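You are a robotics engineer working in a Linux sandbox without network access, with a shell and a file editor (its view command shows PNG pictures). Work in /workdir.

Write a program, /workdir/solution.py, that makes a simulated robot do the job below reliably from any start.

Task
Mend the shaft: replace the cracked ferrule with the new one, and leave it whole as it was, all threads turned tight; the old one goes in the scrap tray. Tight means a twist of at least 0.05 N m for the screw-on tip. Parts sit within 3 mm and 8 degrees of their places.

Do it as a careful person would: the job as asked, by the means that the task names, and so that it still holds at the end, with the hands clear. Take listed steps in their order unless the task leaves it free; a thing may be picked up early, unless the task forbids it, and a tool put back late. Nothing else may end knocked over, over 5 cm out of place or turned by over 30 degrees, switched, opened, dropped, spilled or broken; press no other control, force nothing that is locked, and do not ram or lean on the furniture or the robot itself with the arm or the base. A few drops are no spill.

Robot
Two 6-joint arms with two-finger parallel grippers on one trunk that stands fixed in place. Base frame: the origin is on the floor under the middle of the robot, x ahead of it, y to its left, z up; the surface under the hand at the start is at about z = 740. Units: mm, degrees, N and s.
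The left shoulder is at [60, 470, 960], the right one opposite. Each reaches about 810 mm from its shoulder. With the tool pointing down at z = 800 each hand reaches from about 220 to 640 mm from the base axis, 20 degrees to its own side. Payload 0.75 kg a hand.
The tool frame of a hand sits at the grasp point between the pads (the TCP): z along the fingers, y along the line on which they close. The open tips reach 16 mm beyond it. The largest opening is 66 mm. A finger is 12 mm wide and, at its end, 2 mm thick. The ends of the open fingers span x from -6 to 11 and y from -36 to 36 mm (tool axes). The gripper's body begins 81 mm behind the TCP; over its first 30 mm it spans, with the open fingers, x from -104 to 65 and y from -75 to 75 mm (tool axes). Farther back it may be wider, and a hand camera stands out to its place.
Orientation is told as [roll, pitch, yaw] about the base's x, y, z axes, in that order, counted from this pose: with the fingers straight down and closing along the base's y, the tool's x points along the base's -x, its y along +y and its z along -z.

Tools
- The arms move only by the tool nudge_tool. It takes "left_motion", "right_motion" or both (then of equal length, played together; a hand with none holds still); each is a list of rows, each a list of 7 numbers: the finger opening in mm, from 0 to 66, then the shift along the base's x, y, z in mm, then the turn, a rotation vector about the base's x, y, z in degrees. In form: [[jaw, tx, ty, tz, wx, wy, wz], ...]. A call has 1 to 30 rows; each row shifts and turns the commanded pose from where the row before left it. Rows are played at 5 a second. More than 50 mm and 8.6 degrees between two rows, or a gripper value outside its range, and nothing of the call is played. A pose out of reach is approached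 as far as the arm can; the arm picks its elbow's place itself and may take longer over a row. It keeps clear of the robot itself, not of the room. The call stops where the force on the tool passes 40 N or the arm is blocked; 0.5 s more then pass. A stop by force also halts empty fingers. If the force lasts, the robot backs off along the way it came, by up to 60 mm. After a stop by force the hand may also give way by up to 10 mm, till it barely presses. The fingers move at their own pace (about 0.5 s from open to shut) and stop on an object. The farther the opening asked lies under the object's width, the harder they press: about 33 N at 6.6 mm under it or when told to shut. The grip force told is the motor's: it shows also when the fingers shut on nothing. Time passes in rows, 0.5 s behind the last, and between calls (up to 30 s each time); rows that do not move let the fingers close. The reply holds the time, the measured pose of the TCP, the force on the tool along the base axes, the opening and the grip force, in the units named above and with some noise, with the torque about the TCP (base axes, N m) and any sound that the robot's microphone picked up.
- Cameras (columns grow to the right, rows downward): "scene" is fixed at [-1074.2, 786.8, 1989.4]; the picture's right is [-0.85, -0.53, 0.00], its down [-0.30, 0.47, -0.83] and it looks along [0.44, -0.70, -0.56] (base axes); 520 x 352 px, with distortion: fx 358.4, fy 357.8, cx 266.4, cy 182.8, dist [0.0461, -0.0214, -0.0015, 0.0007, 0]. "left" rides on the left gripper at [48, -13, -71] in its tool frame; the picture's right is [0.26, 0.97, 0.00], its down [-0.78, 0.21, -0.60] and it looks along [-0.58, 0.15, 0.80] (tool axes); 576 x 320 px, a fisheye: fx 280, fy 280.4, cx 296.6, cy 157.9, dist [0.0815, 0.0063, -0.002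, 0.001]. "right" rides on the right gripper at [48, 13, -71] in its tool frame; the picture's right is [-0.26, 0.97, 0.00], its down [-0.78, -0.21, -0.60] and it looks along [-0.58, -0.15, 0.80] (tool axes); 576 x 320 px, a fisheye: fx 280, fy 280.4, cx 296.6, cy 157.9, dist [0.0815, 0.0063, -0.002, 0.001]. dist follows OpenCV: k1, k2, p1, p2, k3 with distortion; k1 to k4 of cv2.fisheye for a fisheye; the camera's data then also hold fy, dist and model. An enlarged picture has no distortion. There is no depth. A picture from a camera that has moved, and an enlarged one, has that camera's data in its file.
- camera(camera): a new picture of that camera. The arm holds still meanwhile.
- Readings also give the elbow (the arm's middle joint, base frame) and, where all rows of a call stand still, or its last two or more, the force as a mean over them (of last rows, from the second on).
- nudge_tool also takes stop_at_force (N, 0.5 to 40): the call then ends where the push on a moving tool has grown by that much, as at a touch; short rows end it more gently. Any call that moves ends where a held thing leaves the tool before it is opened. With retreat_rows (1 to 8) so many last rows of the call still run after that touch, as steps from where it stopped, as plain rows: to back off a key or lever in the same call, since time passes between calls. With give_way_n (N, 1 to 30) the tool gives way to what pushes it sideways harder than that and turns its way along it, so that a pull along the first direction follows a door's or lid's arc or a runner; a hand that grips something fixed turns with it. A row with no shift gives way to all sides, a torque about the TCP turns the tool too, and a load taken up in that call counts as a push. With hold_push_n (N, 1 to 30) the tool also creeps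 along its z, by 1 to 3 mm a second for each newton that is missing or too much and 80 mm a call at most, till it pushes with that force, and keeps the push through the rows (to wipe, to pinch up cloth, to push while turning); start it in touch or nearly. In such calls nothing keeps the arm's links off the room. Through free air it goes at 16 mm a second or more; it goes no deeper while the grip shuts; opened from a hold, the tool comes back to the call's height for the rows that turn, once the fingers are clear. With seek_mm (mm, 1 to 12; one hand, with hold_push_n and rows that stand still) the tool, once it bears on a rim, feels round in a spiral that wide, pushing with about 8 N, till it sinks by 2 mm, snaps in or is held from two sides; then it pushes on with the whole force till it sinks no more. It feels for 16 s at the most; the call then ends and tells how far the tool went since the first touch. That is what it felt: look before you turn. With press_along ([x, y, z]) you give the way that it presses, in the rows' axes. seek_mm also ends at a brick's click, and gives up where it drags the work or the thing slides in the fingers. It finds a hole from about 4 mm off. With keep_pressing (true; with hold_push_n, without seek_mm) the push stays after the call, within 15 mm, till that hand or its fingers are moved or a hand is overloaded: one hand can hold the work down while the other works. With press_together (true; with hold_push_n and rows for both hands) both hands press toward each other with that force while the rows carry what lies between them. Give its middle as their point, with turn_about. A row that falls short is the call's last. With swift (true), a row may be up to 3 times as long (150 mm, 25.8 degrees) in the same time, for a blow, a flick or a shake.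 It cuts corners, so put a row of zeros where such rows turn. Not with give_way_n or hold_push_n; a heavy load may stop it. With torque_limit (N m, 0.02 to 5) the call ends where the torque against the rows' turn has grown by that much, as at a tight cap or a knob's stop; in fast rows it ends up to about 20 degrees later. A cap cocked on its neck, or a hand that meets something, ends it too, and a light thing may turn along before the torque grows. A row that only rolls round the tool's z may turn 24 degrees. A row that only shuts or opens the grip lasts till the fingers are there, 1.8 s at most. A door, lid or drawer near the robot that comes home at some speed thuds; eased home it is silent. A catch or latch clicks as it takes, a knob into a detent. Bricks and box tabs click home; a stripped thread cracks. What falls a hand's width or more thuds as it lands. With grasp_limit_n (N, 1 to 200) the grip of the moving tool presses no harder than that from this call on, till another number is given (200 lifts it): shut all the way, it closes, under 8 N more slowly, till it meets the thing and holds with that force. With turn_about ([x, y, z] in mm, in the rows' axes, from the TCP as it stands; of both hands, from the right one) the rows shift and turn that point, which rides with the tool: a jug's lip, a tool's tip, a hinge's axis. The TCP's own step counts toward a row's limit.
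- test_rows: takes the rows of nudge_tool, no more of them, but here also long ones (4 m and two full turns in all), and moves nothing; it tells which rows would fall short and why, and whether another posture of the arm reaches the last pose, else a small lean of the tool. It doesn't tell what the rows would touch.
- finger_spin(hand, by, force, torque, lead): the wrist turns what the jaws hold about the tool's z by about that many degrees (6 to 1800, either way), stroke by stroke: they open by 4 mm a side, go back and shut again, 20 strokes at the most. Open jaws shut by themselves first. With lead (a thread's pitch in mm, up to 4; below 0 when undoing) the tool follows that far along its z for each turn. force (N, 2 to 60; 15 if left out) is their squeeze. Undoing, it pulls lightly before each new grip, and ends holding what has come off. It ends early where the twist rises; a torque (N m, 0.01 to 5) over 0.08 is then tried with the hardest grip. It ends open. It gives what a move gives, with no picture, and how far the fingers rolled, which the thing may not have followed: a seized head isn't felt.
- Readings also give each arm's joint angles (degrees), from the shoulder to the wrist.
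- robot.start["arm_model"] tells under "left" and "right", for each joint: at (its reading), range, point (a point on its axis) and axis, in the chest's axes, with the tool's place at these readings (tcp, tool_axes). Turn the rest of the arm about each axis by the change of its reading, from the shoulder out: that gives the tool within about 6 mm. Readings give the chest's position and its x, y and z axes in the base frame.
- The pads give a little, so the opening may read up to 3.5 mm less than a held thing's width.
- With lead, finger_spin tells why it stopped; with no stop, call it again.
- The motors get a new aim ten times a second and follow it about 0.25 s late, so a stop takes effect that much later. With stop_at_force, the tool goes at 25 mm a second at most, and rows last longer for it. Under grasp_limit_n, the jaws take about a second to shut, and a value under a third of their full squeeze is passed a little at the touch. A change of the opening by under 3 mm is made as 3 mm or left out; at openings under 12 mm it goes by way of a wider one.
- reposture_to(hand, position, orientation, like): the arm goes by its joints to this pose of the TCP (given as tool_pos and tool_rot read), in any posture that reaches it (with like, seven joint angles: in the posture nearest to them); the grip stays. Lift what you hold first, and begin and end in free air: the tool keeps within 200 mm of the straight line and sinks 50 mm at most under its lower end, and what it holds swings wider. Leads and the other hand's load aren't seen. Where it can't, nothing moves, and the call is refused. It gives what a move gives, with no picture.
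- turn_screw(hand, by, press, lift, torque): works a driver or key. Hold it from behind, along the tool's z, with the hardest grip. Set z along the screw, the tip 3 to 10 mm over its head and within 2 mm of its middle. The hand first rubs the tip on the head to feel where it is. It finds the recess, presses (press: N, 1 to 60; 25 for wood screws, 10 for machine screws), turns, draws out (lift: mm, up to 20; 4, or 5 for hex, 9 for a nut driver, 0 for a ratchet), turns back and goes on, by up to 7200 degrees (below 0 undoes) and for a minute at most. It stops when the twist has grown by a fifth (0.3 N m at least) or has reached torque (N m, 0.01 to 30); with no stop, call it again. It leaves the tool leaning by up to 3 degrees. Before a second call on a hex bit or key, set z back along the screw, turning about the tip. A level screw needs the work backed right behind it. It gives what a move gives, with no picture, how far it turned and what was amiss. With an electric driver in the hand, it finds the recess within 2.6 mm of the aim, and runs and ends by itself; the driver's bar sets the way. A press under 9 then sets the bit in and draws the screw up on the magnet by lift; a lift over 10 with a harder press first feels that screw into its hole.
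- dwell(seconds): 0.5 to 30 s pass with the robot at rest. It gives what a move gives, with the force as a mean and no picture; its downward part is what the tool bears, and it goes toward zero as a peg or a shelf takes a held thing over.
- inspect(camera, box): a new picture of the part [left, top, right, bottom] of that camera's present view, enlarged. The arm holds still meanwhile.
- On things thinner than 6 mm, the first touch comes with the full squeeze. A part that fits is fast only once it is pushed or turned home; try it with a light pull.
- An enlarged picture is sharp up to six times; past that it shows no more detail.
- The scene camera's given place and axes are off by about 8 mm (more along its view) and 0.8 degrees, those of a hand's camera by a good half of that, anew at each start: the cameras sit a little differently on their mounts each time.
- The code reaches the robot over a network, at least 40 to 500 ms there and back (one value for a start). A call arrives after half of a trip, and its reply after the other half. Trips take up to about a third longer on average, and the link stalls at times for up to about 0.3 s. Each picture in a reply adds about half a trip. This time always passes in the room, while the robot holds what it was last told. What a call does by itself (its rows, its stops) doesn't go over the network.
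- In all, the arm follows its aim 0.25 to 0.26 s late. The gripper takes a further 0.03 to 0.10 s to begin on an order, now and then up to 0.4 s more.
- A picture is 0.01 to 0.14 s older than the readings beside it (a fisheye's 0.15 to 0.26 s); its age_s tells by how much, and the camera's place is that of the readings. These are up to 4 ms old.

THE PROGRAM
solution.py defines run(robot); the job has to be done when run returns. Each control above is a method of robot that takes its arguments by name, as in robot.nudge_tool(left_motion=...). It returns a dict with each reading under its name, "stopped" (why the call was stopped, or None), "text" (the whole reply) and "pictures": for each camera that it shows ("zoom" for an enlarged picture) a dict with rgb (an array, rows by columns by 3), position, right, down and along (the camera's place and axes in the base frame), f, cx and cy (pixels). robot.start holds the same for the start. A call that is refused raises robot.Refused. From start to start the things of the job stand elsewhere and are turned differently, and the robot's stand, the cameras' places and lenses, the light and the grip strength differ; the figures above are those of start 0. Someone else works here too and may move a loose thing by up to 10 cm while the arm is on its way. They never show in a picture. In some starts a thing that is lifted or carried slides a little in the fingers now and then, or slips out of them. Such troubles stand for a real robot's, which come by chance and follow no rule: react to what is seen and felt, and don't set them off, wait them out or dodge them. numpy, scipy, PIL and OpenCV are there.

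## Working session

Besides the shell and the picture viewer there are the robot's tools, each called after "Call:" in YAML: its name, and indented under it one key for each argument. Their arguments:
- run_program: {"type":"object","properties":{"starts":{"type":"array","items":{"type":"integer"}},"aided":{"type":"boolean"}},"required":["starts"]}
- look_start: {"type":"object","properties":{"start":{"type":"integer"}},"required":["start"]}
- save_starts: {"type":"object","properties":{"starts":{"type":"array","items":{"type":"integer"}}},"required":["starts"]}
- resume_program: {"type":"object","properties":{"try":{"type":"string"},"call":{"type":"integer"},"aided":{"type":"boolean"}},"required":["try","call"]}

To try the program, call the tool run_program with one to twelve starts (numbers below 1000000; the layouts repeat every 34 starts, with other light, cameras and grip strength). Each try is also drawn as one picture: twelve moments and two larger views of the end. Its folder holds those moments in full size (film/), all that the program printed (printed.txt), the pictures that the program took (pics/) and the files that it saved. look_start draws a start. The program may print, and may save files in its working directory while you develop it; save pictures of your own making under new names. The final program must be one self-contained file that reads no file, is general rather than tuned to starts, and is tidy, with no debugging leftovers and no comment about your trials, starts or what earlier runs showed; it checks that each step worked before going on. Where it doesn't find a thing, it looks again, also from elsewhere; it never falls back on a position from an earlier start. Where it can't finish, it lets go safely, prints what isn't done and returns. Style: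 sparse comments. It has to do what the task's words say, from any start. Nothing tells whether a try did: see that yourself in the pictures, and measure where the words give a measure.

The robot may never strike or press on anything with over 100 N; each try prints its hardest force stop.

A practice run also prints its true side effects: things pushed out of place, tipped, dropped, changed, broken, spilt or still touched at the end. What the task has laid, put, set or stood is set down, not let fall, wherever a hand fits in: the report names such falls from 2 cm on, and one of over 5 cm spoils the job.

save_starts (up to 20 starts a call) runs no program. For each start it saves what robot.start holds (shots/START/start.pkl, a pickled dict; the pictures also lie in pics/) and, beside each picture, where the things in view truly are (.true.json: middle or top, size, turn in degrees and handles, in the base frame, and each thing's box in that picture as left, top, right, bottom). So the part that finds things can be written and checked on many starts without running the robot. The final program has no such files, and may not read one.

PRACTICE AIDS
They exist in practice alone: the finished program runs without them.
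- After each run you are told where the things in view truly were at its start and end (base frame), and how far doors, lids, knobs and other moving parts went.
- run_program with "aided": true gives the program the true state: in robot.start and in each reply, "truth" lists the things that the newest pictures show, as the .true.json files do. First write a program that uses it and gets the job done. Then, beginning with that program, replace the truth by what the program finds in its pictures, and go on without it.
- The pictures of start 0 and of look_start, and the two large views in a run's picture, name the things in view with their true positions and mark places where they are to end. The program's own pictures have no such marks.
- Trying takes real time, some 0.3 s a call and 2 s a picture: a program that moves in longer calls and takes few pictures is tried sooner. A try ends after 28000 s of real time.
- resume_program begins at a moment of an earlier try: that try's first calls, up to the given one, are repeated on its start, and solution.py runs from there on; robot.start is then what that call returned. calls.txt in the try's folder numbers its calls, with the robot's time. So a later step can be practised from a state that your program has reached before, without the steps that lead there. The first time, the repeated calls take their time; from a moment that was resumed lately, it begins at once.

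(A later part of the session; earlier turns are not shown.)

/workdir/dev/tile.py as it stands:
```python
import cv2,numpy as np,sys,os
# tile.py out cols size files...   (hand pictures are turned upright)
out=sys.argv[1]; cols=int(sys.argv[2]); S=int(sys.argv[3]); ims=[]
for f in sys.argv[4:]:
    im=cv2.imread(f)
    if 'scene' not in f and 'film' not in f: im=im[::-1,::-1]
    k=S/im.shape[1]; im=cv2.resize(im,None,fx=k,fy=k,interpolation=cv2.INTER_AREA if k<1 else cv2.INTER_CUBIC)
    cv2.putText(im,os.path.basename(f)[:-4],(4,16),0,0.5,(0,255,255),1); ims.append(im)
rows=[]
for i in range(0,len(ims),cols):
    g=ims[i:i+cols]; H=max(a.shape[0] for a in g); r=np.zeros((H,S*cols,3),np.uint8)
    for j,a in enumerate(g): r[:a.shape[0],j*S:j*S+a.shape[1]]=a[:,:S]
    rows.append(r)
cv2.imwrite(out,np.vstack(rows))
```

View /workdir/view/m.png

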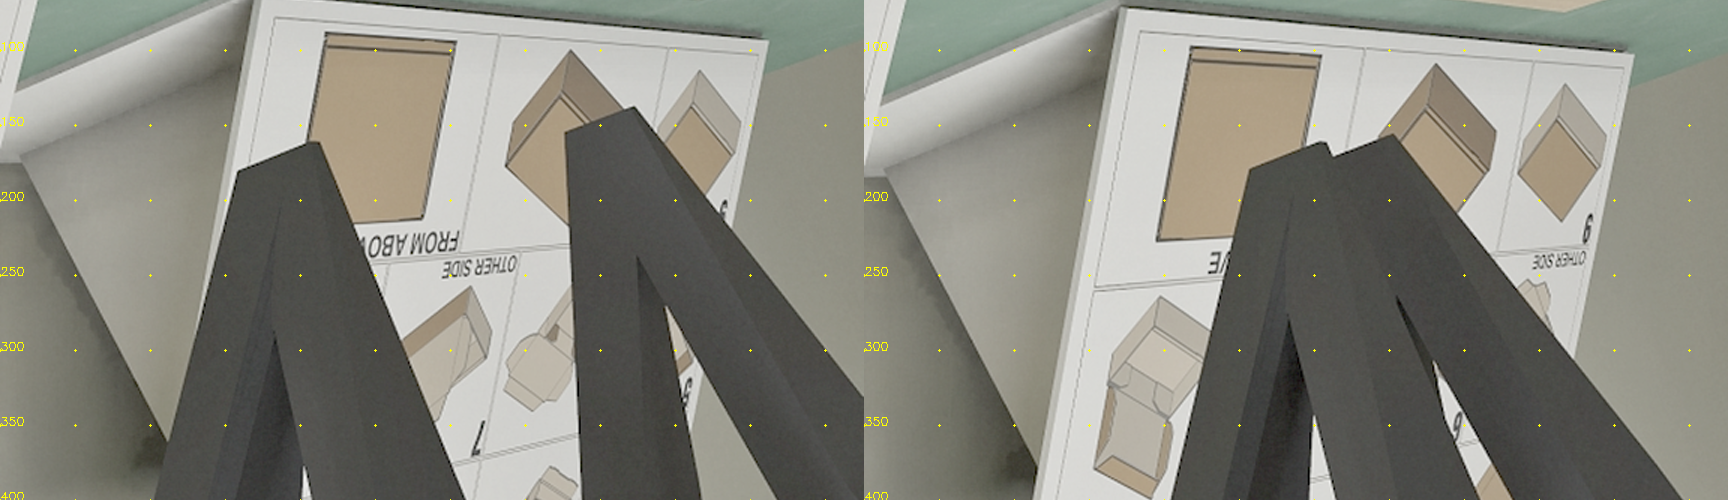

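```bash
cd /workdir; mkdir -p src; cat > src/10_math.py <<'E'
"""Replace the cracked ferrule of a cue shaft that stands in a clamp block.

All poses are 4x4 matrices in mm; angles are in degrees. The arms read some
millimetres and degrees off, so each hand is calibrated on its own fingertips
and on the clamp block, and every grip and fit is steered by its camera.
"""
import cv2
import numpy as np
from scipy.optimize import least_squares

TABLE = 740.0
RADIUS = 6.5
FINGERTIP = 16.0
UP = np.array([0.0, 0.0, 1.0])
DOWNWARD = np.diag([-1.0, 1.0, -1.0])


class Trouble(Exception):
    """A step that could not be done."""


# ---------------------------------------------------------------- geometry

def norm(v):
    return float(np.linalg.norm(v))


def unit(v):
    return v / np.maximum(np.linalg.norm(v, axis=-1, keepdims=True), 1e-9)


def wrap(angle):
    return (angle + 180.0) % 360.0 - 180.0


def bearing(v):
    return float(np.degrees(np.arctan2(v[1], v[0])))


def turn(vector):
    return cv2.Rodrigues(np.radians(np.asarray(vector, float)))[0]


def turn_vector(matrix):
    return np.degrees(cv2.Rodrigues(np.ascontiguousarray(matrix))[0].ravel())


def frame(position=(0, 0, 0), axes=None):
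    pose = np.eye(4)
    pose[:3, 3] = position
    if axes is not None:
        pose[:3, :3] = axes
    return pose


def twist(x):
    return frame(x[:3], turn(x[3:6]))


def untwist(pose):
    return np.r_[pose[:3, 3], turn_vector(pose[:3, :3])]


def inverse(pose):
    return frame(-pose[:3, :3].T @ pose[:3, 3], pose[:3, :3].T)


def carry(pose, points):
    return np.asarray(points, float) @ pose[:3, :3].T + pose[:3, 3]


def raised(pose, height):
    return frame((0, 0, height)) @ pose


def blend(a, b, share):
    swing = turn_vector(b[:3, :3] @ a[:3, :3].T)
    return frame(a[:3, 3] + share * (b[:3, 3] - a[:3, 3]), turn(share * swing) @ a[:3, :3])


def attitude(yaw, lean):
    """Tool axes with the fingers leaning from straight down toward the bearing yaw."""
    return turn((0, 0, yaw)) @ turn((0, -lean, 0)) @ DOWNWARD


def tilt_of(pose):
    return float(np.degrees(np.arccos(np.clip(pose[2, 2], -1, 1))))


E
cat > src/20_vision.py <<'E'
# ---------------------------------------------------------------- pictures

class Shot:
    """A hand camera's picture, with the arm's state when it was taken."""

    def __init__(self, picture, joints, gap):
        self.rgb = np.asarray(picture["rgb"])[..., :3].astype(np.float32)
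        self.smooth = cv2.GaussianBlur(self.rgb, (0, 0), 1.0)
        self.focal = np.array([picture["f"], picture.get("fy", picture["f"])])
        self.centre = np.array([picture["cx"], picture["cy"]])
        self.bend = np.array(picture["dist"]) if picture.get("model") == "fisheye" else None
        self.size = np.array(self.rgb.shape[1::-1])
        self.clear = np.ones(self.rgb.shape[:2], np.uint8)
        self.joints, self.gap = joints, gap

    def _bent(self, angle):
        return angle * (1 + sum(k * angle ** (2 * i + 2) for i, k in enumerate(self.bend[:4])))

    def project(self, points):
        flat, depth = points[..., :2], points[..., 2:]
        if self.bend is None:
            return flat / np.maximum(depth, 1.0) * self.focal + self.centre
        spread = np.maximum(np.linalg.norm(flat, axis=-1, keepdims=True), 1e-9)
        return flat / spread * self._bent(np.arctan2(spread, depth)) * self.focal + self.centre

    def ray(self, pixels):
        flat = (np.asarray(pixels, float) - self.centre) / self.focal
        if self.bend is None:
            return unit(np.concatenate([flat, np.ones_like(flat[..., :1])], -1))
        angles = np.linspace(0, 1.5, 300)
        angle = np.interp(np.linalg.norm(flat, axis=-1, keepdims=True), self._bent(angles), angles)
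        return np.concatenate([unit(flat) * np.sin(angle), np.cos(angle)], -1)

    def shows(self, pixels):
        inside = ((pixels > 2) & (pixels < self.size - 3)).all(-1)
        at = np.clip(pixels, 0, self.size - 1).astype(int)
        return inside & (self.clear[at[..., 1], at[..., 0]] > 0)

    def colours(self, pixels):
        grid = np.asarray(pixels, np.float32)
        rows = grid.reshape(-1, grid.shape[-2], 2)
        found = cv2.remap(self.smooth, rows, None, cv2.INTER_LINEAR, borderMode=cv2.BORDER_REPLICATE)
        return found.reshape(*grid.shape[:-1], 3)

    def cover(self, points, margin):
        outline = cv2.convexHull(np.clip(self.project(points), -9000, 9000).astype(np.int32))
        cv2.fillConvexPoly(self.clear, outline, 0)
        cv2.polylines(self.clear, [outline], True, 0, 2 * margin + 1)


# A model maps the eye's place in the thing's frame to its visible edges: rows of point and tangent.

def line(a, b, count):
    points = np.linspace(a, b, count + 2)[1:-1]
    return np.c_[points, np.tile(unit(np.subtract(b, a, dtype=float)), (count, 1))]


def arc(centre, radius, middle, half, count):
    angle = np.radians(middle + np.linspace(-half, half, count, endpoint=half < 180))
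    cos, sin, zero = np.cos(angle), np.sin(angle), np.zeros(count)
    return np.c_[np.c_[cos, sin, zero] * radius + centre, -sin, cos, zero]


def flanks(eye, radius, low, high, count):
    spread = np.degrees(np.arccos(min(1.0, radius / max(norm(eye[:2]), 1e-6))))
    feet = arc((0, 0, 0), radius, bearing(eye), spread, 2)[:, :3]
    return np.vstack([line(foot + low * UP, foot + high * UP, count) for foot in feet])


def unhidden(edges, eye, radius, low, high):
    """The edges that an upright cylinder on the z axis does not hide."""
    start = edges[:, :3]
    way = eye - start
    square = (way[:, :2] ** 2).sum(1)
    middle = -(start[:, :2] * way[:, :2]).sum(1) / square
    spare = middle ** 2 - ((start[:, :2] ** 2).sum(1) - radius ** 2) / square
    half = np.sqrt(np.maximum(spare, 0))
    ends = start[:, 2] + np.clip([middle - half, middle + half], 0, 1) * way[:, 2]
    hidden = (spare > 0) & (middle + half > 0) & (ends.max(0) > low) & (ends.min(0) < high)
    return edges[~hidden]


def finger_edges(gap):
    edges = []
    for side in (-1, 1):
        near = np.array([8.64, side * gap / 2, FINGERTIP])
        far = np.array([-1.2, side * (gap / 2 - 0.15), FINGERTIP - 0.5])
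        outer = near + (0, side * 1.78, -0.45)
        edges += [line(near, far, 20), line(near, outer, 4),
                  line(far, far + 22 * np.array([-0.358, side * 0.1, -1]), 20),
                  line(outer, outer + 18 * np.array([0.222, side * 0.4, -1]), 20)]
    return np.vstack(edges)


def finger_hull(gap, side):
    back = np.linspace(0, 62, 12)[:, None]
    corners = [((8.7, 0, 0), (0.23, 0.02, -1)), ((8.7, 1.8, 0), (0.23, 0.42, -1)),
               ((-1.2, -0.1, 0), (-0.36, 0.1, -1)), ((-1.2, 1.8, 0), (-0.36, 0.42, -1))]
    points = np.vstack([np.add(tip, back * slope) for tip, slope in corners])
    return (points + (0, gap / 2, FINGERTIP)) * (1, side, 1)


def block_edges(eye, height):
    """The clamp block, whose frame lies on the table under the shaft."""
    toward = bearing(eye)
    corners = np.array([[23.8, 37.05, 24.95], [23.8, -37.05, 24.95],
                        [-23.8, -37.05, 24.95], [-23.8, 37.05, 24.95]])
    flat = [arc((x, y, 26.25), 3.5, 0, 180, 18) for x in (-15, 15) for y in (-29.05, 29.05)]
    for a, b in zip(corners, np.roll(corners, 1, 0)):
        if (eye - a)[:2] @ (a + b)[:2] < 0:
            flat.append(line(a, b, 24))
    return np.vstack([unhidden(np.vstack(flat), eye, RADIUS + 0.8, 25, height),
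                      arc((0, 0, 25.8), 10.95, toward, 80, 30), arc((0, 0, 28.95), 6.6, toward, 65, 14),
                      flanks(eye, 6.53, 38, 79, 16)])


def on_picture(shot, model, pose):
    edges = model(inverse(pose)[:3, 3])
    points = edges[:, :3]
    pixels = shot.project(carry(pose, points))
    along = unit(shot.project(carry(pose, points + 0.05 * edges[:, 3:])) - pixels)
    return points, pixels, along[:, ::-1] * (-1, 1)


def edge_peaks(shot, pixels, normals, reach):
    """Offsets along the normals, and the strength of the colour edge at each (0 where none)."""
    steps = np.arange(-reach - 2, reach + 2.1, 0.5)
    across = pixels[:, None] + steps[None, :, None] * normals[:, None]
    sideways = (normals[:, ::-1] * (-1.5, 1.5))[:, None]
    before, middle, after = (shot.colours(across + k * sideways) for k in (-1, 0, 1))
    slope = np.linalg.norm(np.gradient(before + middle + after, axis=1), axis=2) / 1.5
    skew = np.linalg.norm(after - before, axis=2) / 3
    left, peak, right = slope[:, :-4], slope[:, 2:-2], slope[:, 4:]
    is_peak = (peak >= slope[:, 1:-3]) & (peak > slope[:, 3:-1]) & (peak > 1.6) & (skew[:, 2:-2] < 0.5 * peak)
    shift = np.clip(0.5 * (left - right) / np.minimum(left - 2 * peak + right, -1e-6), -0.5, 0.5)
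    return steps[2:-2] + shift, np.where(is_peak, peak, 0.0)


def fit_edges(shot, model, pose, leeway, reaches=(10, 6, 3, 2), anchor=None):
    """Refine a thing's pose in the camera; gives it and the share of its edges that were found.

    leeway is how far the pose may be from anchor, along and about the thing's own axes.
    """
    anchor = pose if anchor is None else anchor
    stiffness = 1.0 / np.square(leeway)
    support = 0.0
    for reach in reaches:
        points, pixels, normals = on_picture(shot, model, pose)
        seen = shot.shows(pixels)
        if seen.sum() < 16:
            return pose, 0.0
        points, pixels, normals = points[seen], pixels[seen], normals[seen]
        offsets, strength = edge_peaks(shot, pixels, normals, reach)
        slopes = np.stack([((shot.project(carry(pose @ twist(step), points)) - pixels) * normals).sum(1)
                           for step in 0.02 * np.eye(6)], 1) / 0.02
        drift = untwist(inverse(anchor) @ pose)
        merit = strength / (strength + 4.0)
        rows, change = np.arange(len(points)), np.zeros(6)
        for width in np.geomspace(reach, max(0.7, reach / 4), 6):
            misses = offsets - (slopes @ change)[:, None]
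            weights = merit / (1 + (misses / width) ** 2) ** 2
            best = weights.argmax(1)
            weighted = slopes.T * weights[rows, best] / max(1.0, width)
            change = np.linalg.solve(weighted @ slopes + np.diag(stiffness),
                                     weighted @ offsets[rows, best] - stiffness * drift)
        pose = pose @ twist(change)
        support = float(((abs(offsets - (slopes @ change)[:, None]) < 1.2) & (strength > 0)).any(1).mean())
    return pose, support


def search_edges(shot, model, poses, reach, keep=1, shrink=3):
    """Slide each guessed pose over the picture by up to reach pixels; gives the best few, moved there."""
    small = cv2.resize(shot.rgb, None, fx=1 / shrink, fy=1 / shrink, interpolation=cv2.INTER_AREA)
    down, right = np.gradient(cv2.GaussianBlur(small, (0, 0), 0.7), axis=(0, 1))
    field = ((right + 1j * down) ** 2).sum(2)
    field *= cv2.resize(shot.clear, small.shape[1::-1], interpolation=cv2.INTER_NEAREST) / (abs(field) + 40)
    span = int(reach / shrink) + 1
    side = 2 * span + 1
    field = np.pad(field, side).astype(np.complex64)
    found = []
    for pose in poses:
        _, pixels, normals = on_picture(shot, model, pose)
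        corners = np.round((pixels + 0.5) / shrink - 0.5).astype(int) + side - span
        total = np.zeros((side, side), np.float32)
        for (u, v), normal in zip(corners, ((normals @ (1, -1j)) ** 2).astype(np.complex64)):
            if 0 <= u <= field.shape[1] - side and 0 <= v <= field.shape[0] - side:
                total += (field[v:v + side, u:u + side] * normal).real
        for _ in range(keep):
            v, u = np.unravel_index(total.argmax(), total.shape)
            middle = pixels.mean(0)
            old, new = shot.ray(middle), shot.ray(middle + shrink * (np.array([u, v]) - span))
            found.append((total[v, u] / len(pixels), frame(axes=turn(np.degrees(np.cross(old, new)))) @ pose))
            total[max(v - 3, 0):v + 4, max(u - 3, 0):u + 4] = -1e9
    return [pose for _, pose in sorted(found, key=lambda item: -item[0])[:keep]]


E
cat > src/30_arm.py <<'E'
# ---------------------------------------------------------------- arms

LINKS = np.array([[0, 0, 0], [59.55, 0, 300], [0, 0, 200], [0, 0, 100], [0, 0, 104.7], [0, 0, 95.0]])
JOINT_LOW = np.array([-60, -60, 27, -120, 14, -170.0])
JOINT_HIGH = np.array([120, 67, 150, 120, 122, 170.0])


class Arm:
    """One arm: its calibration, its camera, and moves that allow for the joints' friction."""

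    def __init__(self, robot, side):
        self.robot, self.side = robot, side
        self.sign = 1 if side == "left" else -1
        self.shoulder = np.array(robot.start["arm_model"][side]["point"][1]) + robot.start["chest position"]
        self.errors = np.zeros(9)
        self.sag = np.array([0.0, 0.1, 1.0, 0.0, -0.55, 0.0])
        self.friction = np.array([0.12, 0.85, 0.52, 0.22, 0.33, 0.14])
        self.jaw = float(robot.start[side + "_finger_gap"])
        self.note(robot.start)
        self.command = self.chain(self.joints)[0]
        picture = robot.start["pictures"][side]
        self.lens = Shot(picture, self.joints, self.gap)
        axes = turn(turn_vector(self.command[:3, :3].T @ np.c_[picture["right"], picture["down"], picture["along"]]))
        self.mount = frame(carry(inverse(self.command), picture["position"]), axes)

    def chain(self, joints):
        """The tool's pose and Jacobian by the drawing."""
        axes, place, pivots, hinges = np.eye(3), self.shoulder, [], []
        for index, (angle, link) in enumerate(zip(joints, LINKS)):
            hinge = np.array([0.0, 1.0, 0.0]) if index in (1, 2, 4) else -self.sign * UP
            pivots.append(place)
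            hinges.append(axes @ hinge)
            axes = axes @ turn(hinge * angle)
            place = place + axes @ link
        hinges = np.array(hinges)
        return frame(place, axes), np.vstack([np.radians(np.cross(hinges, place - pivots)).T, hinges.T])

    def pose_at(self, joints, errors=None):
        errors = self.errors if errors is None else errors
        return frame(errors[6:]) @ self.chain(joints + errors[:6])[0]

    def joints_for(self, pose):
        """The readings at which the tool truly has this pose, or None where it is out of reach."""
        wrist = pose[:3, 3] - pose[:3, 2] * LINKS[4:, 2].sum() - self.shoulder - self.errors[6:]
        upper, fore, span = norm(LINKS[1]), LINKS[2:4, 2].sum(), norm(wrist)
        if not 150 < span < upper + fore:
            return None
        kink = np.degrees(np.arctan2(LINKS[1, 0], LINKS[1, 2]))
        lift = np.degrees(np.arccos((upper ** 2 + span ** 2 - fore ** 2) / (2 * upper * span)))
        shoulder = np.degrees(np.arctan2(norm(wrist[:2]), wrist[2])) - lift - kink
        elbow = np.degrees(np.arccos((span ** 2 - upper ** 2 - fore ** 2) / (2 * upper * fore))) + kink
        rest = (turn(UP * bearing(wrist)) @ turn((0, shoulder + elbow, 0))).T @ pose[:3, :3]
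        joints = np.array([-self.sign * bearing(wrist), shoulder, elbow, -self.sign * bearing(rest[:, 2]),
                           tilt_of(rest), -self.sign * bearing(rest[2] * (-1, 1, 0))]) - self.errors[:6]
        return joints if ((joints > JOINT_LOW) & (joints < JOINT_HIGH)).all() else None

    @property
    def pose(self):
        return self.pose_at(self.joints)

    def eye(self, shot=None):
        return self.pose_at(self.joints if shot is None else shot.joints) @ self.mount

    def note(self, reply):
        """Take in a reply; the tool's position sharpens the coarser joint readings."""
        joints = np.delete(np.array(reply[self.side + "_joint angles"], float), 2)
        pose, jacobian = self.chain(joints)
        slopes = jacobian[:3]
        miss = np.array(reply[self.side + "_tool_pos"]) - pose[:3, 3]
        self.joints = joints + slopes.T @ np.linalg.solve(slopes @ slopes.T + 2 * np.eye(3), miss)
        self.gap = float(reply[self.side + "_finger_gap"])
        self.reply = reply

    def play(self, aims, jaws=None, **options):
        """Send motor aims (joint angles), one to a row."""
        rows, poses, last = [], [], self.command
        for index, aim in enumerate(aims):
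            goal = self.chain(aim)[0]
            shift, swing = goal[:3, 3] - last[:3, 3], turn_vector(goal[:3, :3] @ last[:3, :3].T)
            count = int(max(norm(shift) / 49, norm(swing) / 8.5)) + 1
            jaw = self.jaw if jaws is None else jaws[index]
            rows += [[float(v) for v in (jaw, *shift / count, *swing / count)]] * count
            poses += [blend(last, goal, (k + 1) / count) for k in range(count)]
            last = goal
        for first in range(0, len(rows), 30):
            batch = rows[first:first + 30]
            self.note(self.robot.nudge_tool(**{self.side + "_motion": batch}, **options))
            self.jaw = batch[-1][0]
            self.command = poses[first + len(batch) - 1]
            if self.reply["stopped"]:
                return False
        self.aim = aims[-1]
        return True

    def follow(self, path, rest=0, push=1.0, **options):
        """Bring the joints along a path, each aim led by the joint's sag and friction."""
        start = self.joints
        steps = np.diff([start] + path, axis=0)
        leads = np.tanh(steps * len(path) / 0.03) * push
        aims = [joints - self.sag + self.friction * lead for joints, lead in zip([start] + path, [leads[0], *leads])]
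        done = self.play(aims + aims[-1:] * rest, **options)
        if done:
            moved = (self.joints - start) * np.sign(steps[-1]) > 0.06
            moved |= abs(steps[-1]) > 0.3
            self.sag += 0.4 * moved * np.clip(self.joints - self.aim + self.friction * np.sign(steps[-1]) - self.sag, -0.6, 0.6)
        return done

    def glide(self, goal, pace=25.0, **options):
        """Move the tool in a straight line, by pace mm a row at most."""
        start = self.pose
        swing = norm(turn_vector(goal[:3, :3] @ start[:3, :3].T))
        count = int(max(norm(goal[:3, 3] - start[:3, 3]) / pace, swing / 7.0)) + 1
        path = [self.joints_for(blend(start, goal, (k + 1) / count)) for k in range(count)]
        if path[-1] is None:
            raise Trouble("a place is out of the %s arm's reach" % self.side)
        return self.follow([joints for joints in path if joints is not None], **options)

    def miss(self, goal):
        tip = (0, 0, FINGERTIP)
        return carry(goal, tip) - carry(self.pose, tip)

    def settle(self, goal, across=0.4, upright=0.7, tries=8, pace=10.0):
        for _ in range(tries):
            miss = self.miss(goal)
            swing = norm(turn_vector(goal[:3, :3] @ self.pose[:3, :3].T))
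            if norm(miss[:2]) < across and abs(miss[2]) < upright and swing < 1.0:
                return True
            self.glide(goal, pace, rest=1)
        return False

    def set_jaw(self, opening, force=None, rows=1):
        """Work the fingers, with the motors aimed where the arm already is."""
        self.jaw = float(opening)
        options = {} if force is None else {"grasp_limit_n": force}
        return self.play([self.joints - self.sag] * rows, **options)

    def _shot(self, picture):
        shot = Shot(picture, self.joints, self.gap)
        for side in (-1, 1):
            shot.cover(carry(inverse(self.mount), finger_hull(self.gap, side)), 4)
        return shot

    def look(self):
        return self._shot(self.robot.camera(camera=self.side)["pictures"][self.side])

    def zoom(self, points, margin=8):
        """An enlarged picture that holds these points (base frame)."""
        pixels = np.clip(self.lens.project(carry(inverse(self.eye()), points)), 0, self.lens.size)
        low, high = pixels.min(0), pixels.max(0)
        half = float(np.clip((high - low).max() / 2 + margin, 46, self.lens.size[1] / 2))
        middle = np.clip((low + high) / 2, half, self.lens.size - half)
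        box = [int(v) for v in (*(middle - half), *(middle + half))]
        return self._shot(self.robot.inspect(camera=self.side, box=box)["pictures"]["zoom"])

    def find_mount(self):
        """Place the camera on the hand by the outline of the fingers."""
        edges = finger_edges(self.gap)
        shot = self.zoom(carry(self.pose, edges[:, :3]), 16)
        shot.clear[:] = 1
        given = inverse(self.mount)
        guesses = [frame(unit(given[:3, 3]) * depth) @ given for depth in range(-18, 19, 3)]
        fits = [fit_edges(shot, lambda eye: edges, frame(guess[:3, 3], given[:3, :3]), [9, 9, 9, 0.2, 0.2, 0.3],
                          (24, 14, 8, 4, 2), given)
                for guess in search_edges(shot, lambda eye: edges, guesses, 150, keep=3)]
        pose, support = max(fits, key=lambda fit: fit[1])
        if support > 0.7:
            self.mount = inverse(pose)
        return support > 0.7


E
cat > dev/dbg.py <<'E'
# ---- development hooks
import pickle as _pk
np.set_printoptions(precision=2,suppress=True,linewidth=200)
_N=[0]; _SHOTS=[]
def draw(shot,items,tag):
    im=np.ascontiguousarray(shot.rgb[...,::-1]).astype(np.uint8)
    for (model,pose),c in zip(items,[(0,0,255),(0,255,255),(255,0,255)]):
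        _,px,_=on_picture(shot,model,pose)
        for u in px[shot.shows(px)]: cv2.circle(im,tuple(int(v) for v in u*16),14,c,-1,16,4)
    _N[0]+=1; cv2.imwrite('v%03d_%s.jpg'%(_N[0],tag),im)
def state(a,tag=''):
    r=a.reply; s=a.side
    print(f"{r['time_s']:6.1f} {s[0]} {tag} tip",carry(a.pose,(0,0,16)),'z',np.degrees(a.pose[:2,2]),'F',r.get(s+'_mean force',r[s+'_ft_force']),'Mz',r[s+'_moment'][2],'gap',a.gap,r[s+'_grasp_force'],r['stopped'] or '',extra(r))
def extra(r):
    return ' | '.join(l for l in r['text'].split('\n') if not l.startswith(('left_','right_','chest','time_s','left joints','right joints')))
_os=Arm._shot
def _shot(self,picture):
    _SHOTS.append(dict(picture={k:v for k,v in picture.items()},joints=self.joints,gap=self.gap,side=self.side,mount=self.mount,errors=self.errors.copy(),t=self.reply['time_s']))
    return _os(self,picture)
Arm._shot=_shot
def dump(): _pk.dump(_SHOTS,open('shots.pkl','wb'))
class Spy:
    def __init__(s,r): s._r=r; s.start=r.start; s.Refused=r.Refused; s.truth={t['name']:t for t in r.start.get('truth',[])}; s.n=0
    def __getattr__(s,k):
        f=getattr(s._r,k)
        def g(**kw):
            r=f(**kw); s.n+=1
            for t in r.get('truth') or []: s.truth[t['name']]=t
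            return r
        return g
    def tell(s):
        print('   call',s.n,'TRUTH',[(n[:5],t['centre'],t['yaw'],t['tilt']) for n,t in s.truth.items() if n in('new ferrule','brass collar','screw-on tip','cracked ferrule')])
E
cat > dev/exp_common.py <<'E'
def full_model(eye):
    t=bearing(eye)
    return np.vstack([block_edges(eye,120),flanks(eye,6.5,81,118,16),arc((0,0,118.2),6.5,t+180,90,30)]+[arc((0,0,h),6.5,t,65,14) for h in(80,100,108,114.65)])
def bare_model(eye): return block_edges(eye,120)
class Site:
    def __init__(s,xy): s.x=np.array([*xy,0.]); s.obs=[]
    @property
    def pose(s): return frame((*s.x[:2],TABLE),turn(UP*s.x[2]))
    def add(s,a,shot,T):
        s.obs.append((shot.joints,T)); s.obs=s.obs[:4]+s.obs[4:][-5:]
        top=frame((0,0,110))
        def res(v):
            B=frame((*v[9:11],TABLE),turn(UP*v[11]))@top
            o=[untwist(inverse(B)@a.pose_at(q,v[:9])@a.mount@T@top)*[3,3,2,5,5,5] for q,T in s.obs]; o[-1]=o[-1]*[4,4,3,1,1,1]
            return np.r_[np.ravel(o),v[:9]/[.5,1.2,1.2,2,2,2,2,2,4]]
        v=least_squares(res,np.r_[a.errors,s.x],max_nfev=6).x; a.errors=v[:9]; s.x=v[9:]
    def see(s,a,model,wide=False,tag='blk'):
        pts=carry(s.pose,[(x,y,25) for x in(-20,20) for y in(-33,33)]+[(x,y,122) for x in(-7,7) for y in(-7,7)])
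        shot=a.zoom(pts,25 if wide else 4); G=inverse(a.eye())@s.pose
        if wide:
            gs=[frame(unit(G[:3,3])*d)@G@twist([0,0,25,rx,ry,rz])@frame((0,0,-25)) for d in(-8,8) for rx in(-3,0,3) for ry in(-3,0,3) for rz in(-4,0,4)]
            T,sup=max([fit_edges(shot,model,g,[15,15,15,5,5,5],(16,12,8,5,3,2)) for g in search_edges(shot,model,gs,130,keep=4,shrink=4)],key=lambda f:f[1])
        else:
            T,sup=max([fit_edges(shot,model,g,[4,4,4,1,1,1],anchor=G) for g in [G]+search_edges(shot,model,[G],40)],key=lambda f:f[1])
        print('   see',round(sup,2),'innov',untwist(inverse(G@frame((0,0,110)))@T@frame((0,0,110))))
        draw(shot,[(model,T)],tag)
        if sup>.6: s.add(a,shot,T)
        return shot
    def rel(s,a,tag=''):
        P=frame(-s.pose[:3,3])@a.pose; r=a.reply; sd=a.side
        print(f"{r['time_s']:6.1f}",tag,'rel tip',carry(P,(0,0,16)),'z',np.degrees(P[:2,2]),'F',r.get(sd+'_mean force',r[sd+'_ft_force']),'Mz',r[sd+'_moment'][2],'gap',a.gap,r[sd+'_grasp_force'],'q6 %.1f'%a.joints[5],r['stopped'] or '',extra(r))
    def goal(s,z,yaw=0,lean=0,x=0): return frame((*s.x[:2],TABLE+z),attitude(yaw,lean))@frame((-x,0,-16))
def begin(robot):
    S=robot.truth['cracked ferrule']['centre'][:2]; a=Arm(robot,'left' if S[1]>0 else 'right'); site=Site(S)
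    a.jaw=34; a.glide(site.goal(160),40,rest=2); print('mount',a.find_mount(),untwist(a.mount))
    site.see(a,full_model,True)
    a.glide(site.goal(145,-40*a.sign,10),rest=1); site.see(a,full_model)
    a.glide(site.goal(135),rest=1); site.see(a,full_model); print(a.errors,site.x)
    return a,site
E
cat > dev/exp1.py <<'E'
def run(robot):
    robot=Spy(robot)
    try:
        a,site=begin(robot)
        for z in(122,109.5):
            for i in range(6):
                a.glide(site.goal(z),6,rest=1); site.rel(a,'settle')
            site.see(a,full_model); print(a.sag)
        a.settle(site.goal(109.5)); site.rel(a,'at')
        a.set_jaw(20); site.rel(a,'jaw'); site.see(a,full_model)
        a.set_jaw(0,15); site.rel(a,'shut'); site.see(a,full_model); robot.tell()
        for i in range(3):
            a.note(robot.finger_spin(hand=a.side,by=-360,force=25,lead=-1.0)); site.rel(a,'spun'); site.see(a,bare_model); robot.tell()
    finally: dump()
E
cat > dev/mk.sh <<'E'
#!/bin/bash
cd /workdir; cat src/[1-3]*.py dev/dbg.py dev/exp_common.py $1 > solution.py; python3 -m py_compile solution.py
E
chmod +x dev/mk.sh; dev/mk.sh dev/exp1.py
```

```text
(no output)
```

Call:
run_program:
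  starts: [6]
  aided: true

```text
start 6: the program ran to its end; ended at 165 s after 39 calls; force stops 0; side effects: none; picture: runs/007_start6/film.png
truly, at the start (base frame, mm): new ferrule middle [374.0, 100.0, 750.0], turned 44.0 degrees; screw-on tip middle [428.0, 105.0, 854.0], turned -90.0 degrees; cracked ferrule middle [428.0, 105.0, 830.0], turned -90.0 degrees; scrap top [343.0, -21.0, 744.0], turned -83.0 degrees; tip parts board middle [354.0, 242.0, 747.0], turned -90.0 degrees; scrap tray middle [343.0, -21.0, 752.0], turned -83.0 degrees; ferrule leaflet middle [687.0, 118.0, 873.0], turned -106.0 degrees; green tip tin middle [388.0, 500.0, 749.0], turned -90.0 degrees
truly, at the end (base frame, mm): new ferrule middle [374.0, 100.0, 750.0], turned 44.0 degrees; brass collar middle [428.0, 105.0, 844.0], turned 150.0 degrees; screw-on tip middle [428.0, 105.0, 856.0], turned -92.0 degrees; cracked ferrule middle [428.0, 105.0, 830.0], turned -22.0 degrees; scrap top [343.0, -21.0, 744.0], turned -83.0 degrees; scrap tray middle [343.0, -21.0, 752.0], turned -83.0 degrees; tip parts board middle [354.0, 242.0, 747.0], turned -90.0 degrees; ferrule leaflet middle [687.0, 118.0, 873.0], turned -106.0 degrees; green tip tin middle [388.0, 500.0, 749.0], turned -90.0 degrees
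.4] Mz 0.01 gap 34.0 0.1 q6 43.4  
  18.8 settle rel tip [ -0.69   0.13 107.88] z [-0.21  0.01] F [-3.2, 2.3, 0.3] Mz 0.0 gap 34.0 0.1 q6 43.6  
  20.0 settle rel tip [  0.67  -0.38 110.79] z [ 0.08 -0.02] F [0.0, 0.2, -1.7] Mz 0.03 gap 34.0 0.2 q6 43.7  
  21.3 settle rel tip [ -0.31  -0.57 108.92] z [-0.05 -0.29] F [3.2, -1.9, -0.4] Mz -0.02 gap 34.0 0.2 q6 43.6  
  22.5 settle rel tip [  0.38   1.   108.75] z [0.13 0.2 ] F [-2.9, 2.3, -1.0] Mz 0.0 gap 34.0 0.1 q6 43.5  
  23.7 settle rel tip [  0.42   0.06 111.17] z [-0.05  0.11] F [-2.1, 2.5, -0.2] Mz -0.04 gap 34.0 0.1 q6 43.7  
   see 0.95 innov [ 0.05  0.18 -0.29  0.02  0.03  0.02]
[ 0.03  0.15  0.8  -0.04 -0.35  0.03]
  34.0 at rel tip [  1.84  -1.57 110.3 ] z [ 0.39 -0.43] F [-0.5, 0.3, -0.8] Mz -0.03 gap 34.0 0.2 q6 43.9  
  35.4 jaw rel tip [  2.06  -1.87 110.42] z [ 0.48 -0.53] F [1.7, -1.2, 0.1] Mz 0.01 gap 20.0 0.1 q6 43.9  
   see 0.96 innov [0.03 0.14 0.02 0.02 0.01 0.09]
  36.5 shut rel tip [  2.32  -0.12 110.34] z [ 0.28 -0.31] F [-2.3, 3.0, 2.7] Mz -0.04 gap 12.4 10.6 q6 43.8  
   see 0.97 innov [ 0.14 -0.04 -0.04  0.06  0.    0.02]
   call 33 TRUTH [('new f', [374.0, 100.0, 750.0], 44.0, 0), ('screw', [428.0, 105.0, 854.0], -90.0, 0), ('crack', [428.0, 105.0, 830.0], -90.0, 0), ('brass', [428.0, 105.0, 844.0], -90.0, 0)]
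  90.2 spun rel tip [  0.13   0.17 100.06] z [ 0.3  -0.32] F [-0.45, 0.23, 0.22] Mz 0.01 gap 60.8 0.1 q6 43.0  fingers rolled: -360.0 | strokes: 4
   see 0.99 innov [ 0.01 -0.02  0.06 -0.05 -0.02  0.02]
   call 35 TRUTH [('new f', [374.0, 100.0, 750.0], 44.0, 0), ('screw', [428.0, 105.0, 855.0], -90.0, 0), ('crack', [428.0, 105.0, 830.0], -55.0, 0), ('brass', [428.0, 105.0, 844.0], 158.0, 0)]
 129.0 spun rel tip [  0.28   0.08 101.47] z [ 0.58 -0.09] F [-0.58, 0.57, 0.0] Mz 0.01 gap 20.0 0.1 q6 42.2  fingers rolled: -360.0 | strokes: 4
   see 0.99 innov [-0.08 -0.05  0.21 -0.04 -0.01  0.04]
   call 37 TRUTH [('new f', [374.0, 100.0, 750.0], 44.0, 0), ('screw', [428.0, 105.0, 855.0], -91.0, 0), ('crack', [428.0, 105.0, 830.0], -30.0, 0), ('brass', [428.0, 105.0, 844.0], 152.0, 0)]
 164.7 spun rel tip [ -0.41  -0.5  101.74] z [ 0.78 -0.03] F [0.89, -1.08, 0.29] Mz -0.01 gap 20.0 0.1 q6 41.3  fingers rolled: -360.0 | strokes: 4
   see 0.99 innov [-0.27 -0.    0.16  0.01 -0.02 -0.07]
   call 39 TRUTH [('new f', [374.0, 100.0, 750.0], 44.0, 0), ('screw', [428.0, 105.0, 856.0], -92.0, 0), ('crack', [428.0, 105.0, 830.0], -22.0, 0), ('brass', [428.0, 105.0, 844.0], 150.0, 0)]
```

```bash
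cd /workdir; D=$(ls -d runs/*|tail -1); head -22 $D/printed.txt | cut -c1-400;  python3 dev/tile.py view/m.png 5 380 $D/v*.jpg
```

```text
mount True [ 42.41 -12.6  -65.62 -31.29 -23.93  71.82]
   see 0.95 innov [ 2.64  7.14 -0.41  3.1  -0.07 -3.03]
   see 0.96 innov [ 0.22  0.33 -0.25  0.11 -0.2   0.02]
   see 0.96 innov [-0.38 -0.16  0.24  0.01  0.11  0.02]
[ 0.   -0.03 -0.09  2.23 -1.97  1.72  0.    0.   -0.29] [430.05  98.23  -0.88]
   9.5 settle rel tip [ -0.02  -0.01 121.32] z [-0.14  0.09] F [0.9, 0.1, 0.9] Mz 0.03 gap 34.0 0.2 q6 43.7  
  10.7 settle rel tip [  0.12   0.84 119.91] z [0.06 0.17] F [3.1, -2.6, -1.0] Mz -0.02 gap 34.0 0.1 q6 43.2  
  11.9 settle rel tip [ -0.33  -0.54 122.74] z [-0.14 -0.05] F [-0.3, -0.3, -1.9] Mz 0.0 gap 34.0 0.0 q6 43.4  
  13.2 settle rel tip [  0.64   0.17 123.01] z [0.06 0.04] F [3.8, -4.1, -1.1] Mz 0.03 gap 34.0 0.2 q6 43.4  
  14.4 settle rel tip [ -0.28  -0.24 121.15] z [ 0.04 -0.06] F [-0.1, -0.2, -0.2] Mz 0.01 gap 34.0 0.0 q6 43.5  
  15.6 settle rel tip [  0.31  -0.65 124.03] z [-0.01 -0.05] F [-2.1, 3.1, -0.6] Mz 0.02 gap 34.0 0.1 q6 43.4  
   see 0.95 innov [ 0.19 -0.23  0.17  0.02  0.01  0.1 ]
[ 0.03  0.32  0.71  0.02 -0.27  0.08]
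  17.6 settle rel tip [  0.33   0.96 108.76] z [0.24 0.08] F [0.8, -1.7, 1.4] Mz 0.01 gap 34.0 0.1 q6 43.4  
  18.8 settle rel tip [ -0.69   0.13 107.88] z [-0.21  0.01] F [-3.2, 2.3, 0.3] Mz 0.0 gap 34.0 0.1 q6 43.6  
  20.0 settle rel tip [  0.67  -0.38 110.79] z [ 0.08 -0.02] F [0.0, 0.2, -1.7] Mz 0.03 gap 34.0 0.2 q6 43.7  
  21.3 settle rel tip [ -0.31  -0.57 108.92] z [-0.05 -0.29] F [3.2, -1.9, -0.4] Mz -0.02 gap 34.0 0.2 q6 43.6  
  22.5 settle rel tip [  0.38   1.   108.75] z [0.13 0.2 ] F [-2.9, 2.3, -1.0] Mz 0.0 gap 34.0 0.1 q6 43.5  
  23.7 settle rel tip [  0.42   0.06 111.17] z [-0.05  0.11] F [-2.1, 2.5, -0.2] Mz -0.04 gap 34.0 0.1 q6 43.7  
   see 0.95 innov [ 0.05  0.18 -0.29  0.02  0.03  0.02]
[ 0.03  0.15  0.8  -0.04 -0.35  0.03]
  34.0 at rel tip [  1.84  -1.57 110.3 ] z [ 0.39 -0.43] F [-0.5, 0.3, -0.8] Mz -0.03 gap 34.0 0.2 q6 43.9  
```

View /workdir/view/m.png

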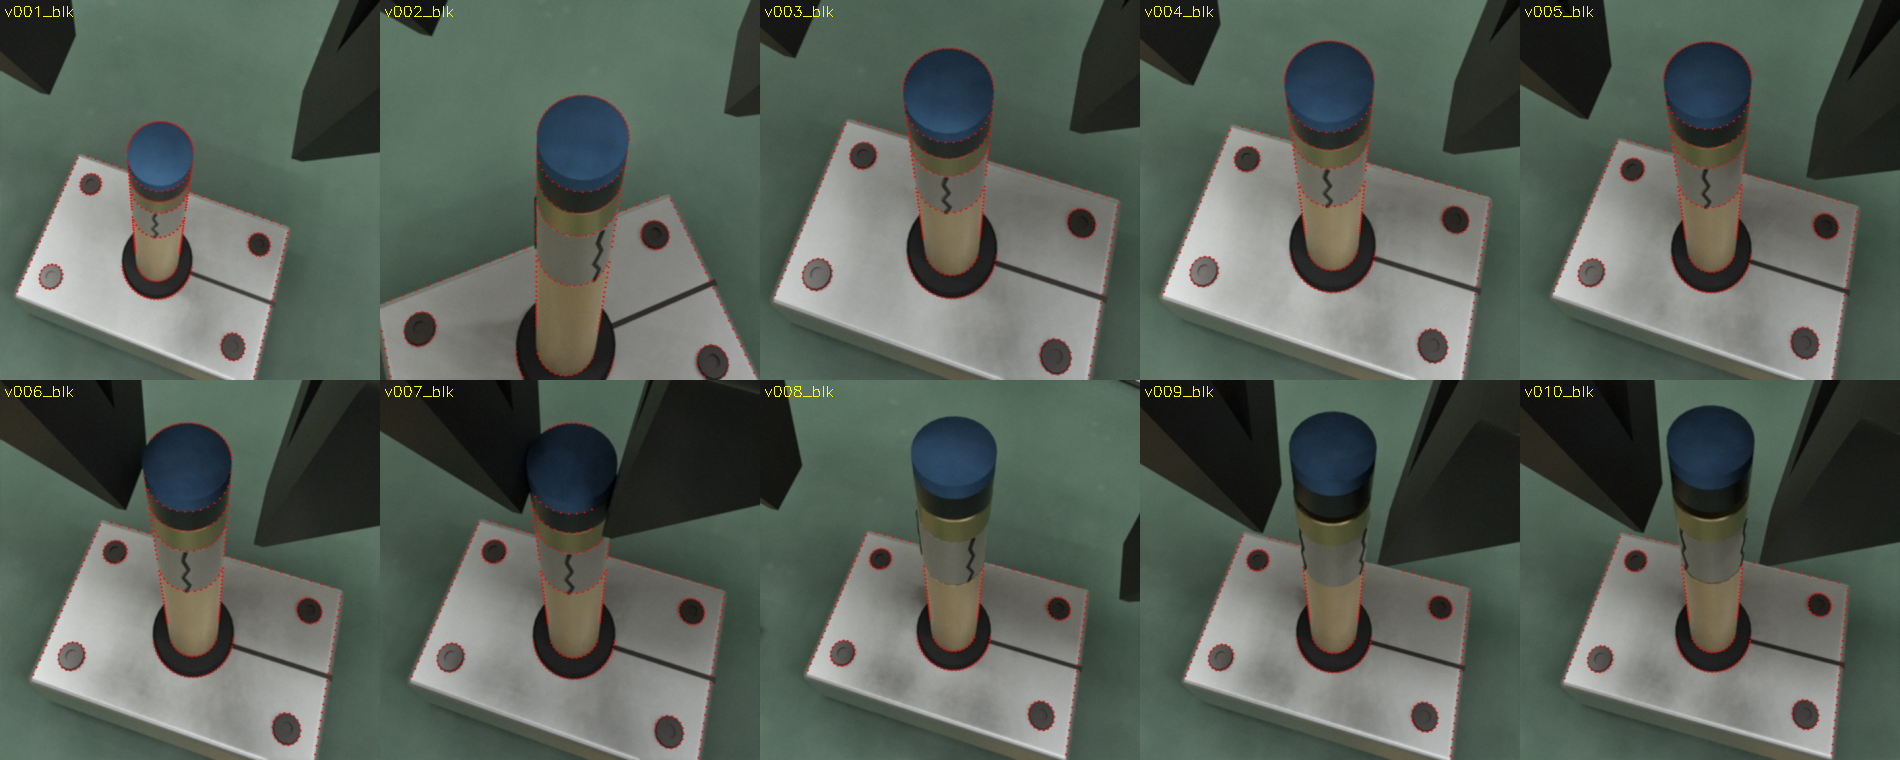

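```bash
cd /workdir; cat > dev/exp2.py <<'E'
def run(robot):
    robot=Spy(robot); a=Arm(robot,'left'); site=Site([428,105]); L=[]
    a.glide(site.goal(140),40,rest=2)
    aim=a.joints-a.sag
    def step(tag,d,n=1):
        nonlocal aim
        aim=aim+d; a.play([aim]*n); r=a.reply; L.append((tag,r['time_s'],aim,a.joints,r['left_tool_pos'],a.command[:3,3],r['left_ft_force'],r['left_moment']))
    for i in range(5): step('hold',0)
    for s in(1,-1):
        for i in range(14): step('waist',s*np.array([.08,0,0,0,0,0]))
        for i in range(5): step('hold',0)
    for s in(1,-1):
        step('slack',s*np.array([0,.6,.4,0.1,.2,0])*(1 if s==1 else 2))
        for i in range(14): step('all',s*np.array([.08,.08,.08,.08,.08,.08]))
        for i in range(5): step('hold',0)
        for i in range(2): step('hold',0,10)
    for s in(1,-1):
        for i in range(8): step('big',s*np.array([.5,-.5,.5,.5,-.5,.5]),3)
    _pk.dump(L,open('log.pkl','wb'))
E
dev/mk.sh dev/exp2.py; python3 -c "import matplotlib; print(matplotlib.__version__)"
```

```text
Traceback (most recent call last):
  File "<string>", line 1, in <module>
    import matplotlib; print(matplotlib.__version__)
    ^^^^^^^^^^^^^^^^^
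ModuleNotFoundError: No module named 'matplotlib'
```

Call:
run_program:
  starts: [6]

```text
start 6: the program ran to its end; ended at 102 s after 104 calls; force stops 0; side effects: none; picture: runs/008_start6/film.png
truly, at the start (base frame, mm): new ferrule middle [374.0, 100.0, 750.0], turned 44.0 degrees; screw-on tip middle [428.0, 105.0, 854.0], turned -90.0 degrees; cracked ferrule middle [428.0, 105.0, 830.0], turned -90.0 degrees; scrap top [343.0, -21.0, 744.0], turned -83.0 degrees; tip parts board middle [354.0, 242.0, 747.0], turned -90.0 degrees; scrap tray middle [343.0, -21.0, 752.0], turned -83.0 degrees; ferrule leaflet middle [687.0, 118.0, 873.0], turned -106.0 degrees; green tip tin middle [388.0, 500.0, 749.0], turned -90.0 degrees
truly, at the end (base frame, mm): new ferrule middle [374.0, 100.0, 750.0], turned 44.0 degrees; screw-on tip middle [428.0, 105.0, 854.0], turned -90.0 degrees; cracked ferrule middle [428.0, 105.0, 830.0], turned -90.0 degrees; scrap top [343.0, -21.0, 744.0], turned -83.0 degrees; scrap tray middle [343.0, -21.0, 752.0], turned -83.0 degrees; tip parts board middle [354.0, 242.0, 747.0], turned -90.0 degrees; ferrule leaflet middle [687.0, 118.0, 873.0], turned -106.0 degrees; green tip tin middle [388.0, 500.0, 749.0], turned -90.0 degrees
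```

```bash
cd /workdir; D=$(ls -d runs/*|tail -1); cat > dev/plot.py <<'E'
import pickle,sys,numpy as np,cv2
L=pickle.load(open(sys.argv[1]+'/log.pkl','rb')); A=np.array([l[2] for l in L]); Q=np.array([l[3] for l in L]); n=len(L)
im=np.full((6*170,1500,3),255,np.uint8); X=np.linspace(40,1490,n)
for j in range(6):
    e=Q[:,j]-A[:,j]; lo,hi=e.min(),e.max(); y=lambda v:(j*170+160-(v-lo)/(hi-lo)*150)
    for v in np.arange(np.ceil(lo*5)/5,hi,.2): cv2.line(im,(40,int(y(v))),(1500,int(y(v))),(220,220,220)); cv2.putText(im,'%.1f'%v,(0,int(y(v))+4),0,.4,(0,0,0))
    cv2.polylines(im,[np.c_[X,y(e)].astype(np.int32)],False,(0,0,0),1,16)
    for i in range(1,n):
        d=A[i,j]-A[i-1,j]; cv2.circle(im,(int(X[i]),int(y(e[i]))),3,(0,0,255) if d>1e-6 else (255,0,0) if d<-1e-6 else (0,160,0),-1)
cv2.imwrite('view/m.png',im)
E
python3 dev/plot.py $D
```

```text
(no output)
```

View /workdir/view/m.png

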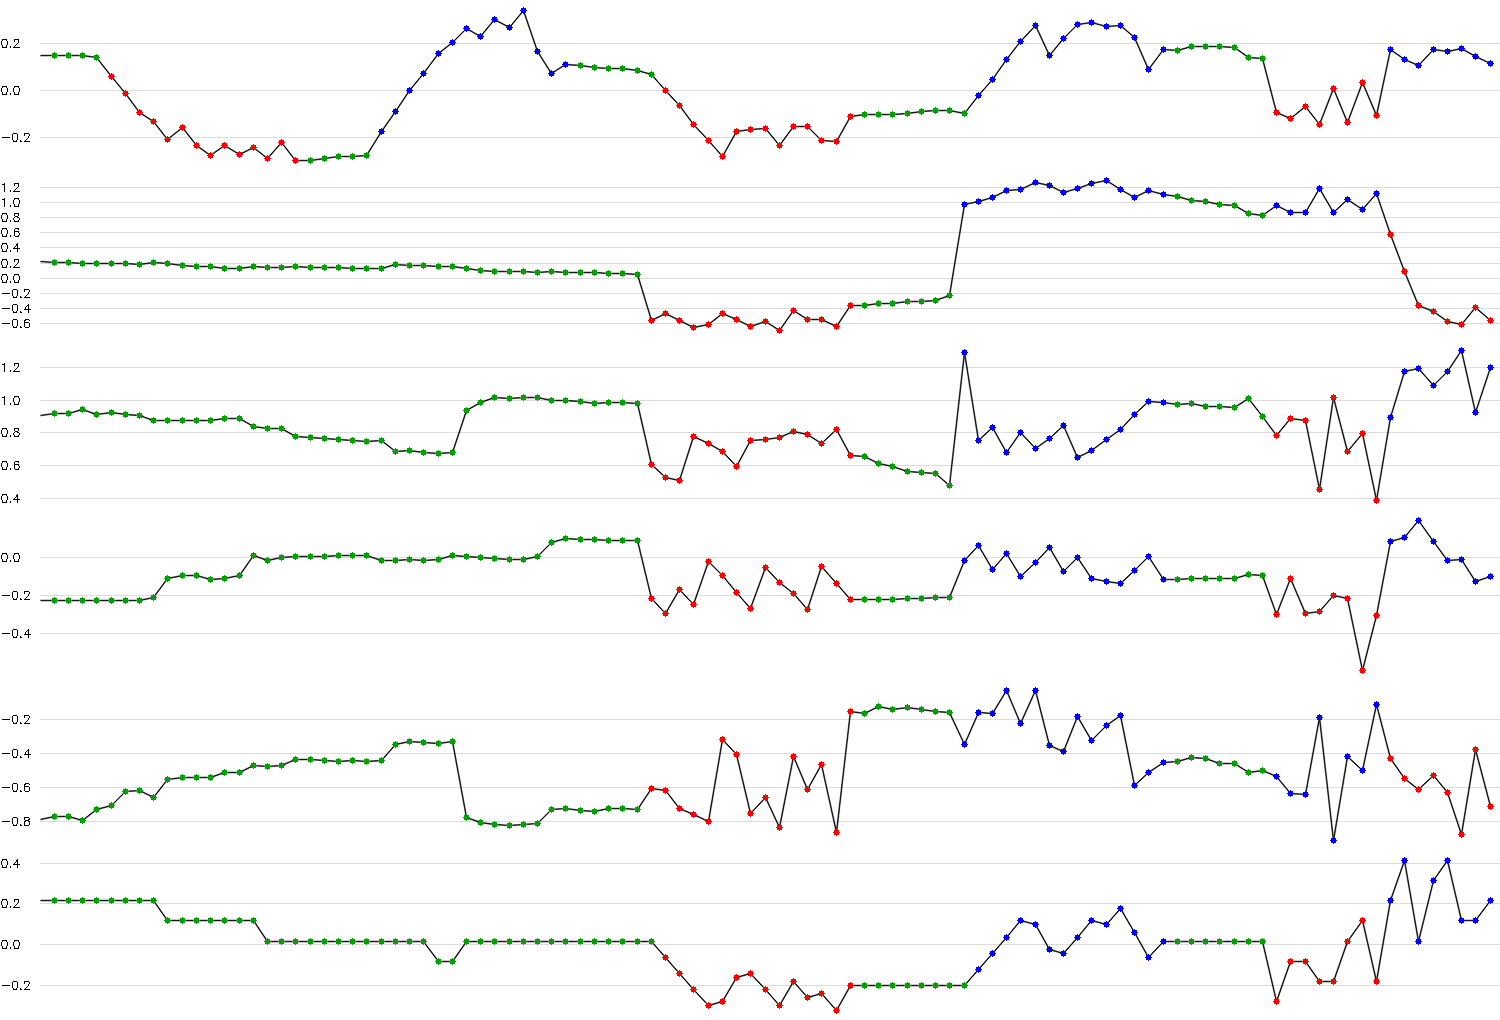

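```bash
cd /workdir; sed -i 's/aim=aim+d; a.play(\[aim\]\*n)/aim=aim+d; w=np.array([0,0,0,0,0,1.2]); a.play([aim]*n if tag=="hold" else [aim+w,aim-w,aim])/' dev/exp2.py; dev/mk.sh dev/exp2.py
```

```text
(no output)
```

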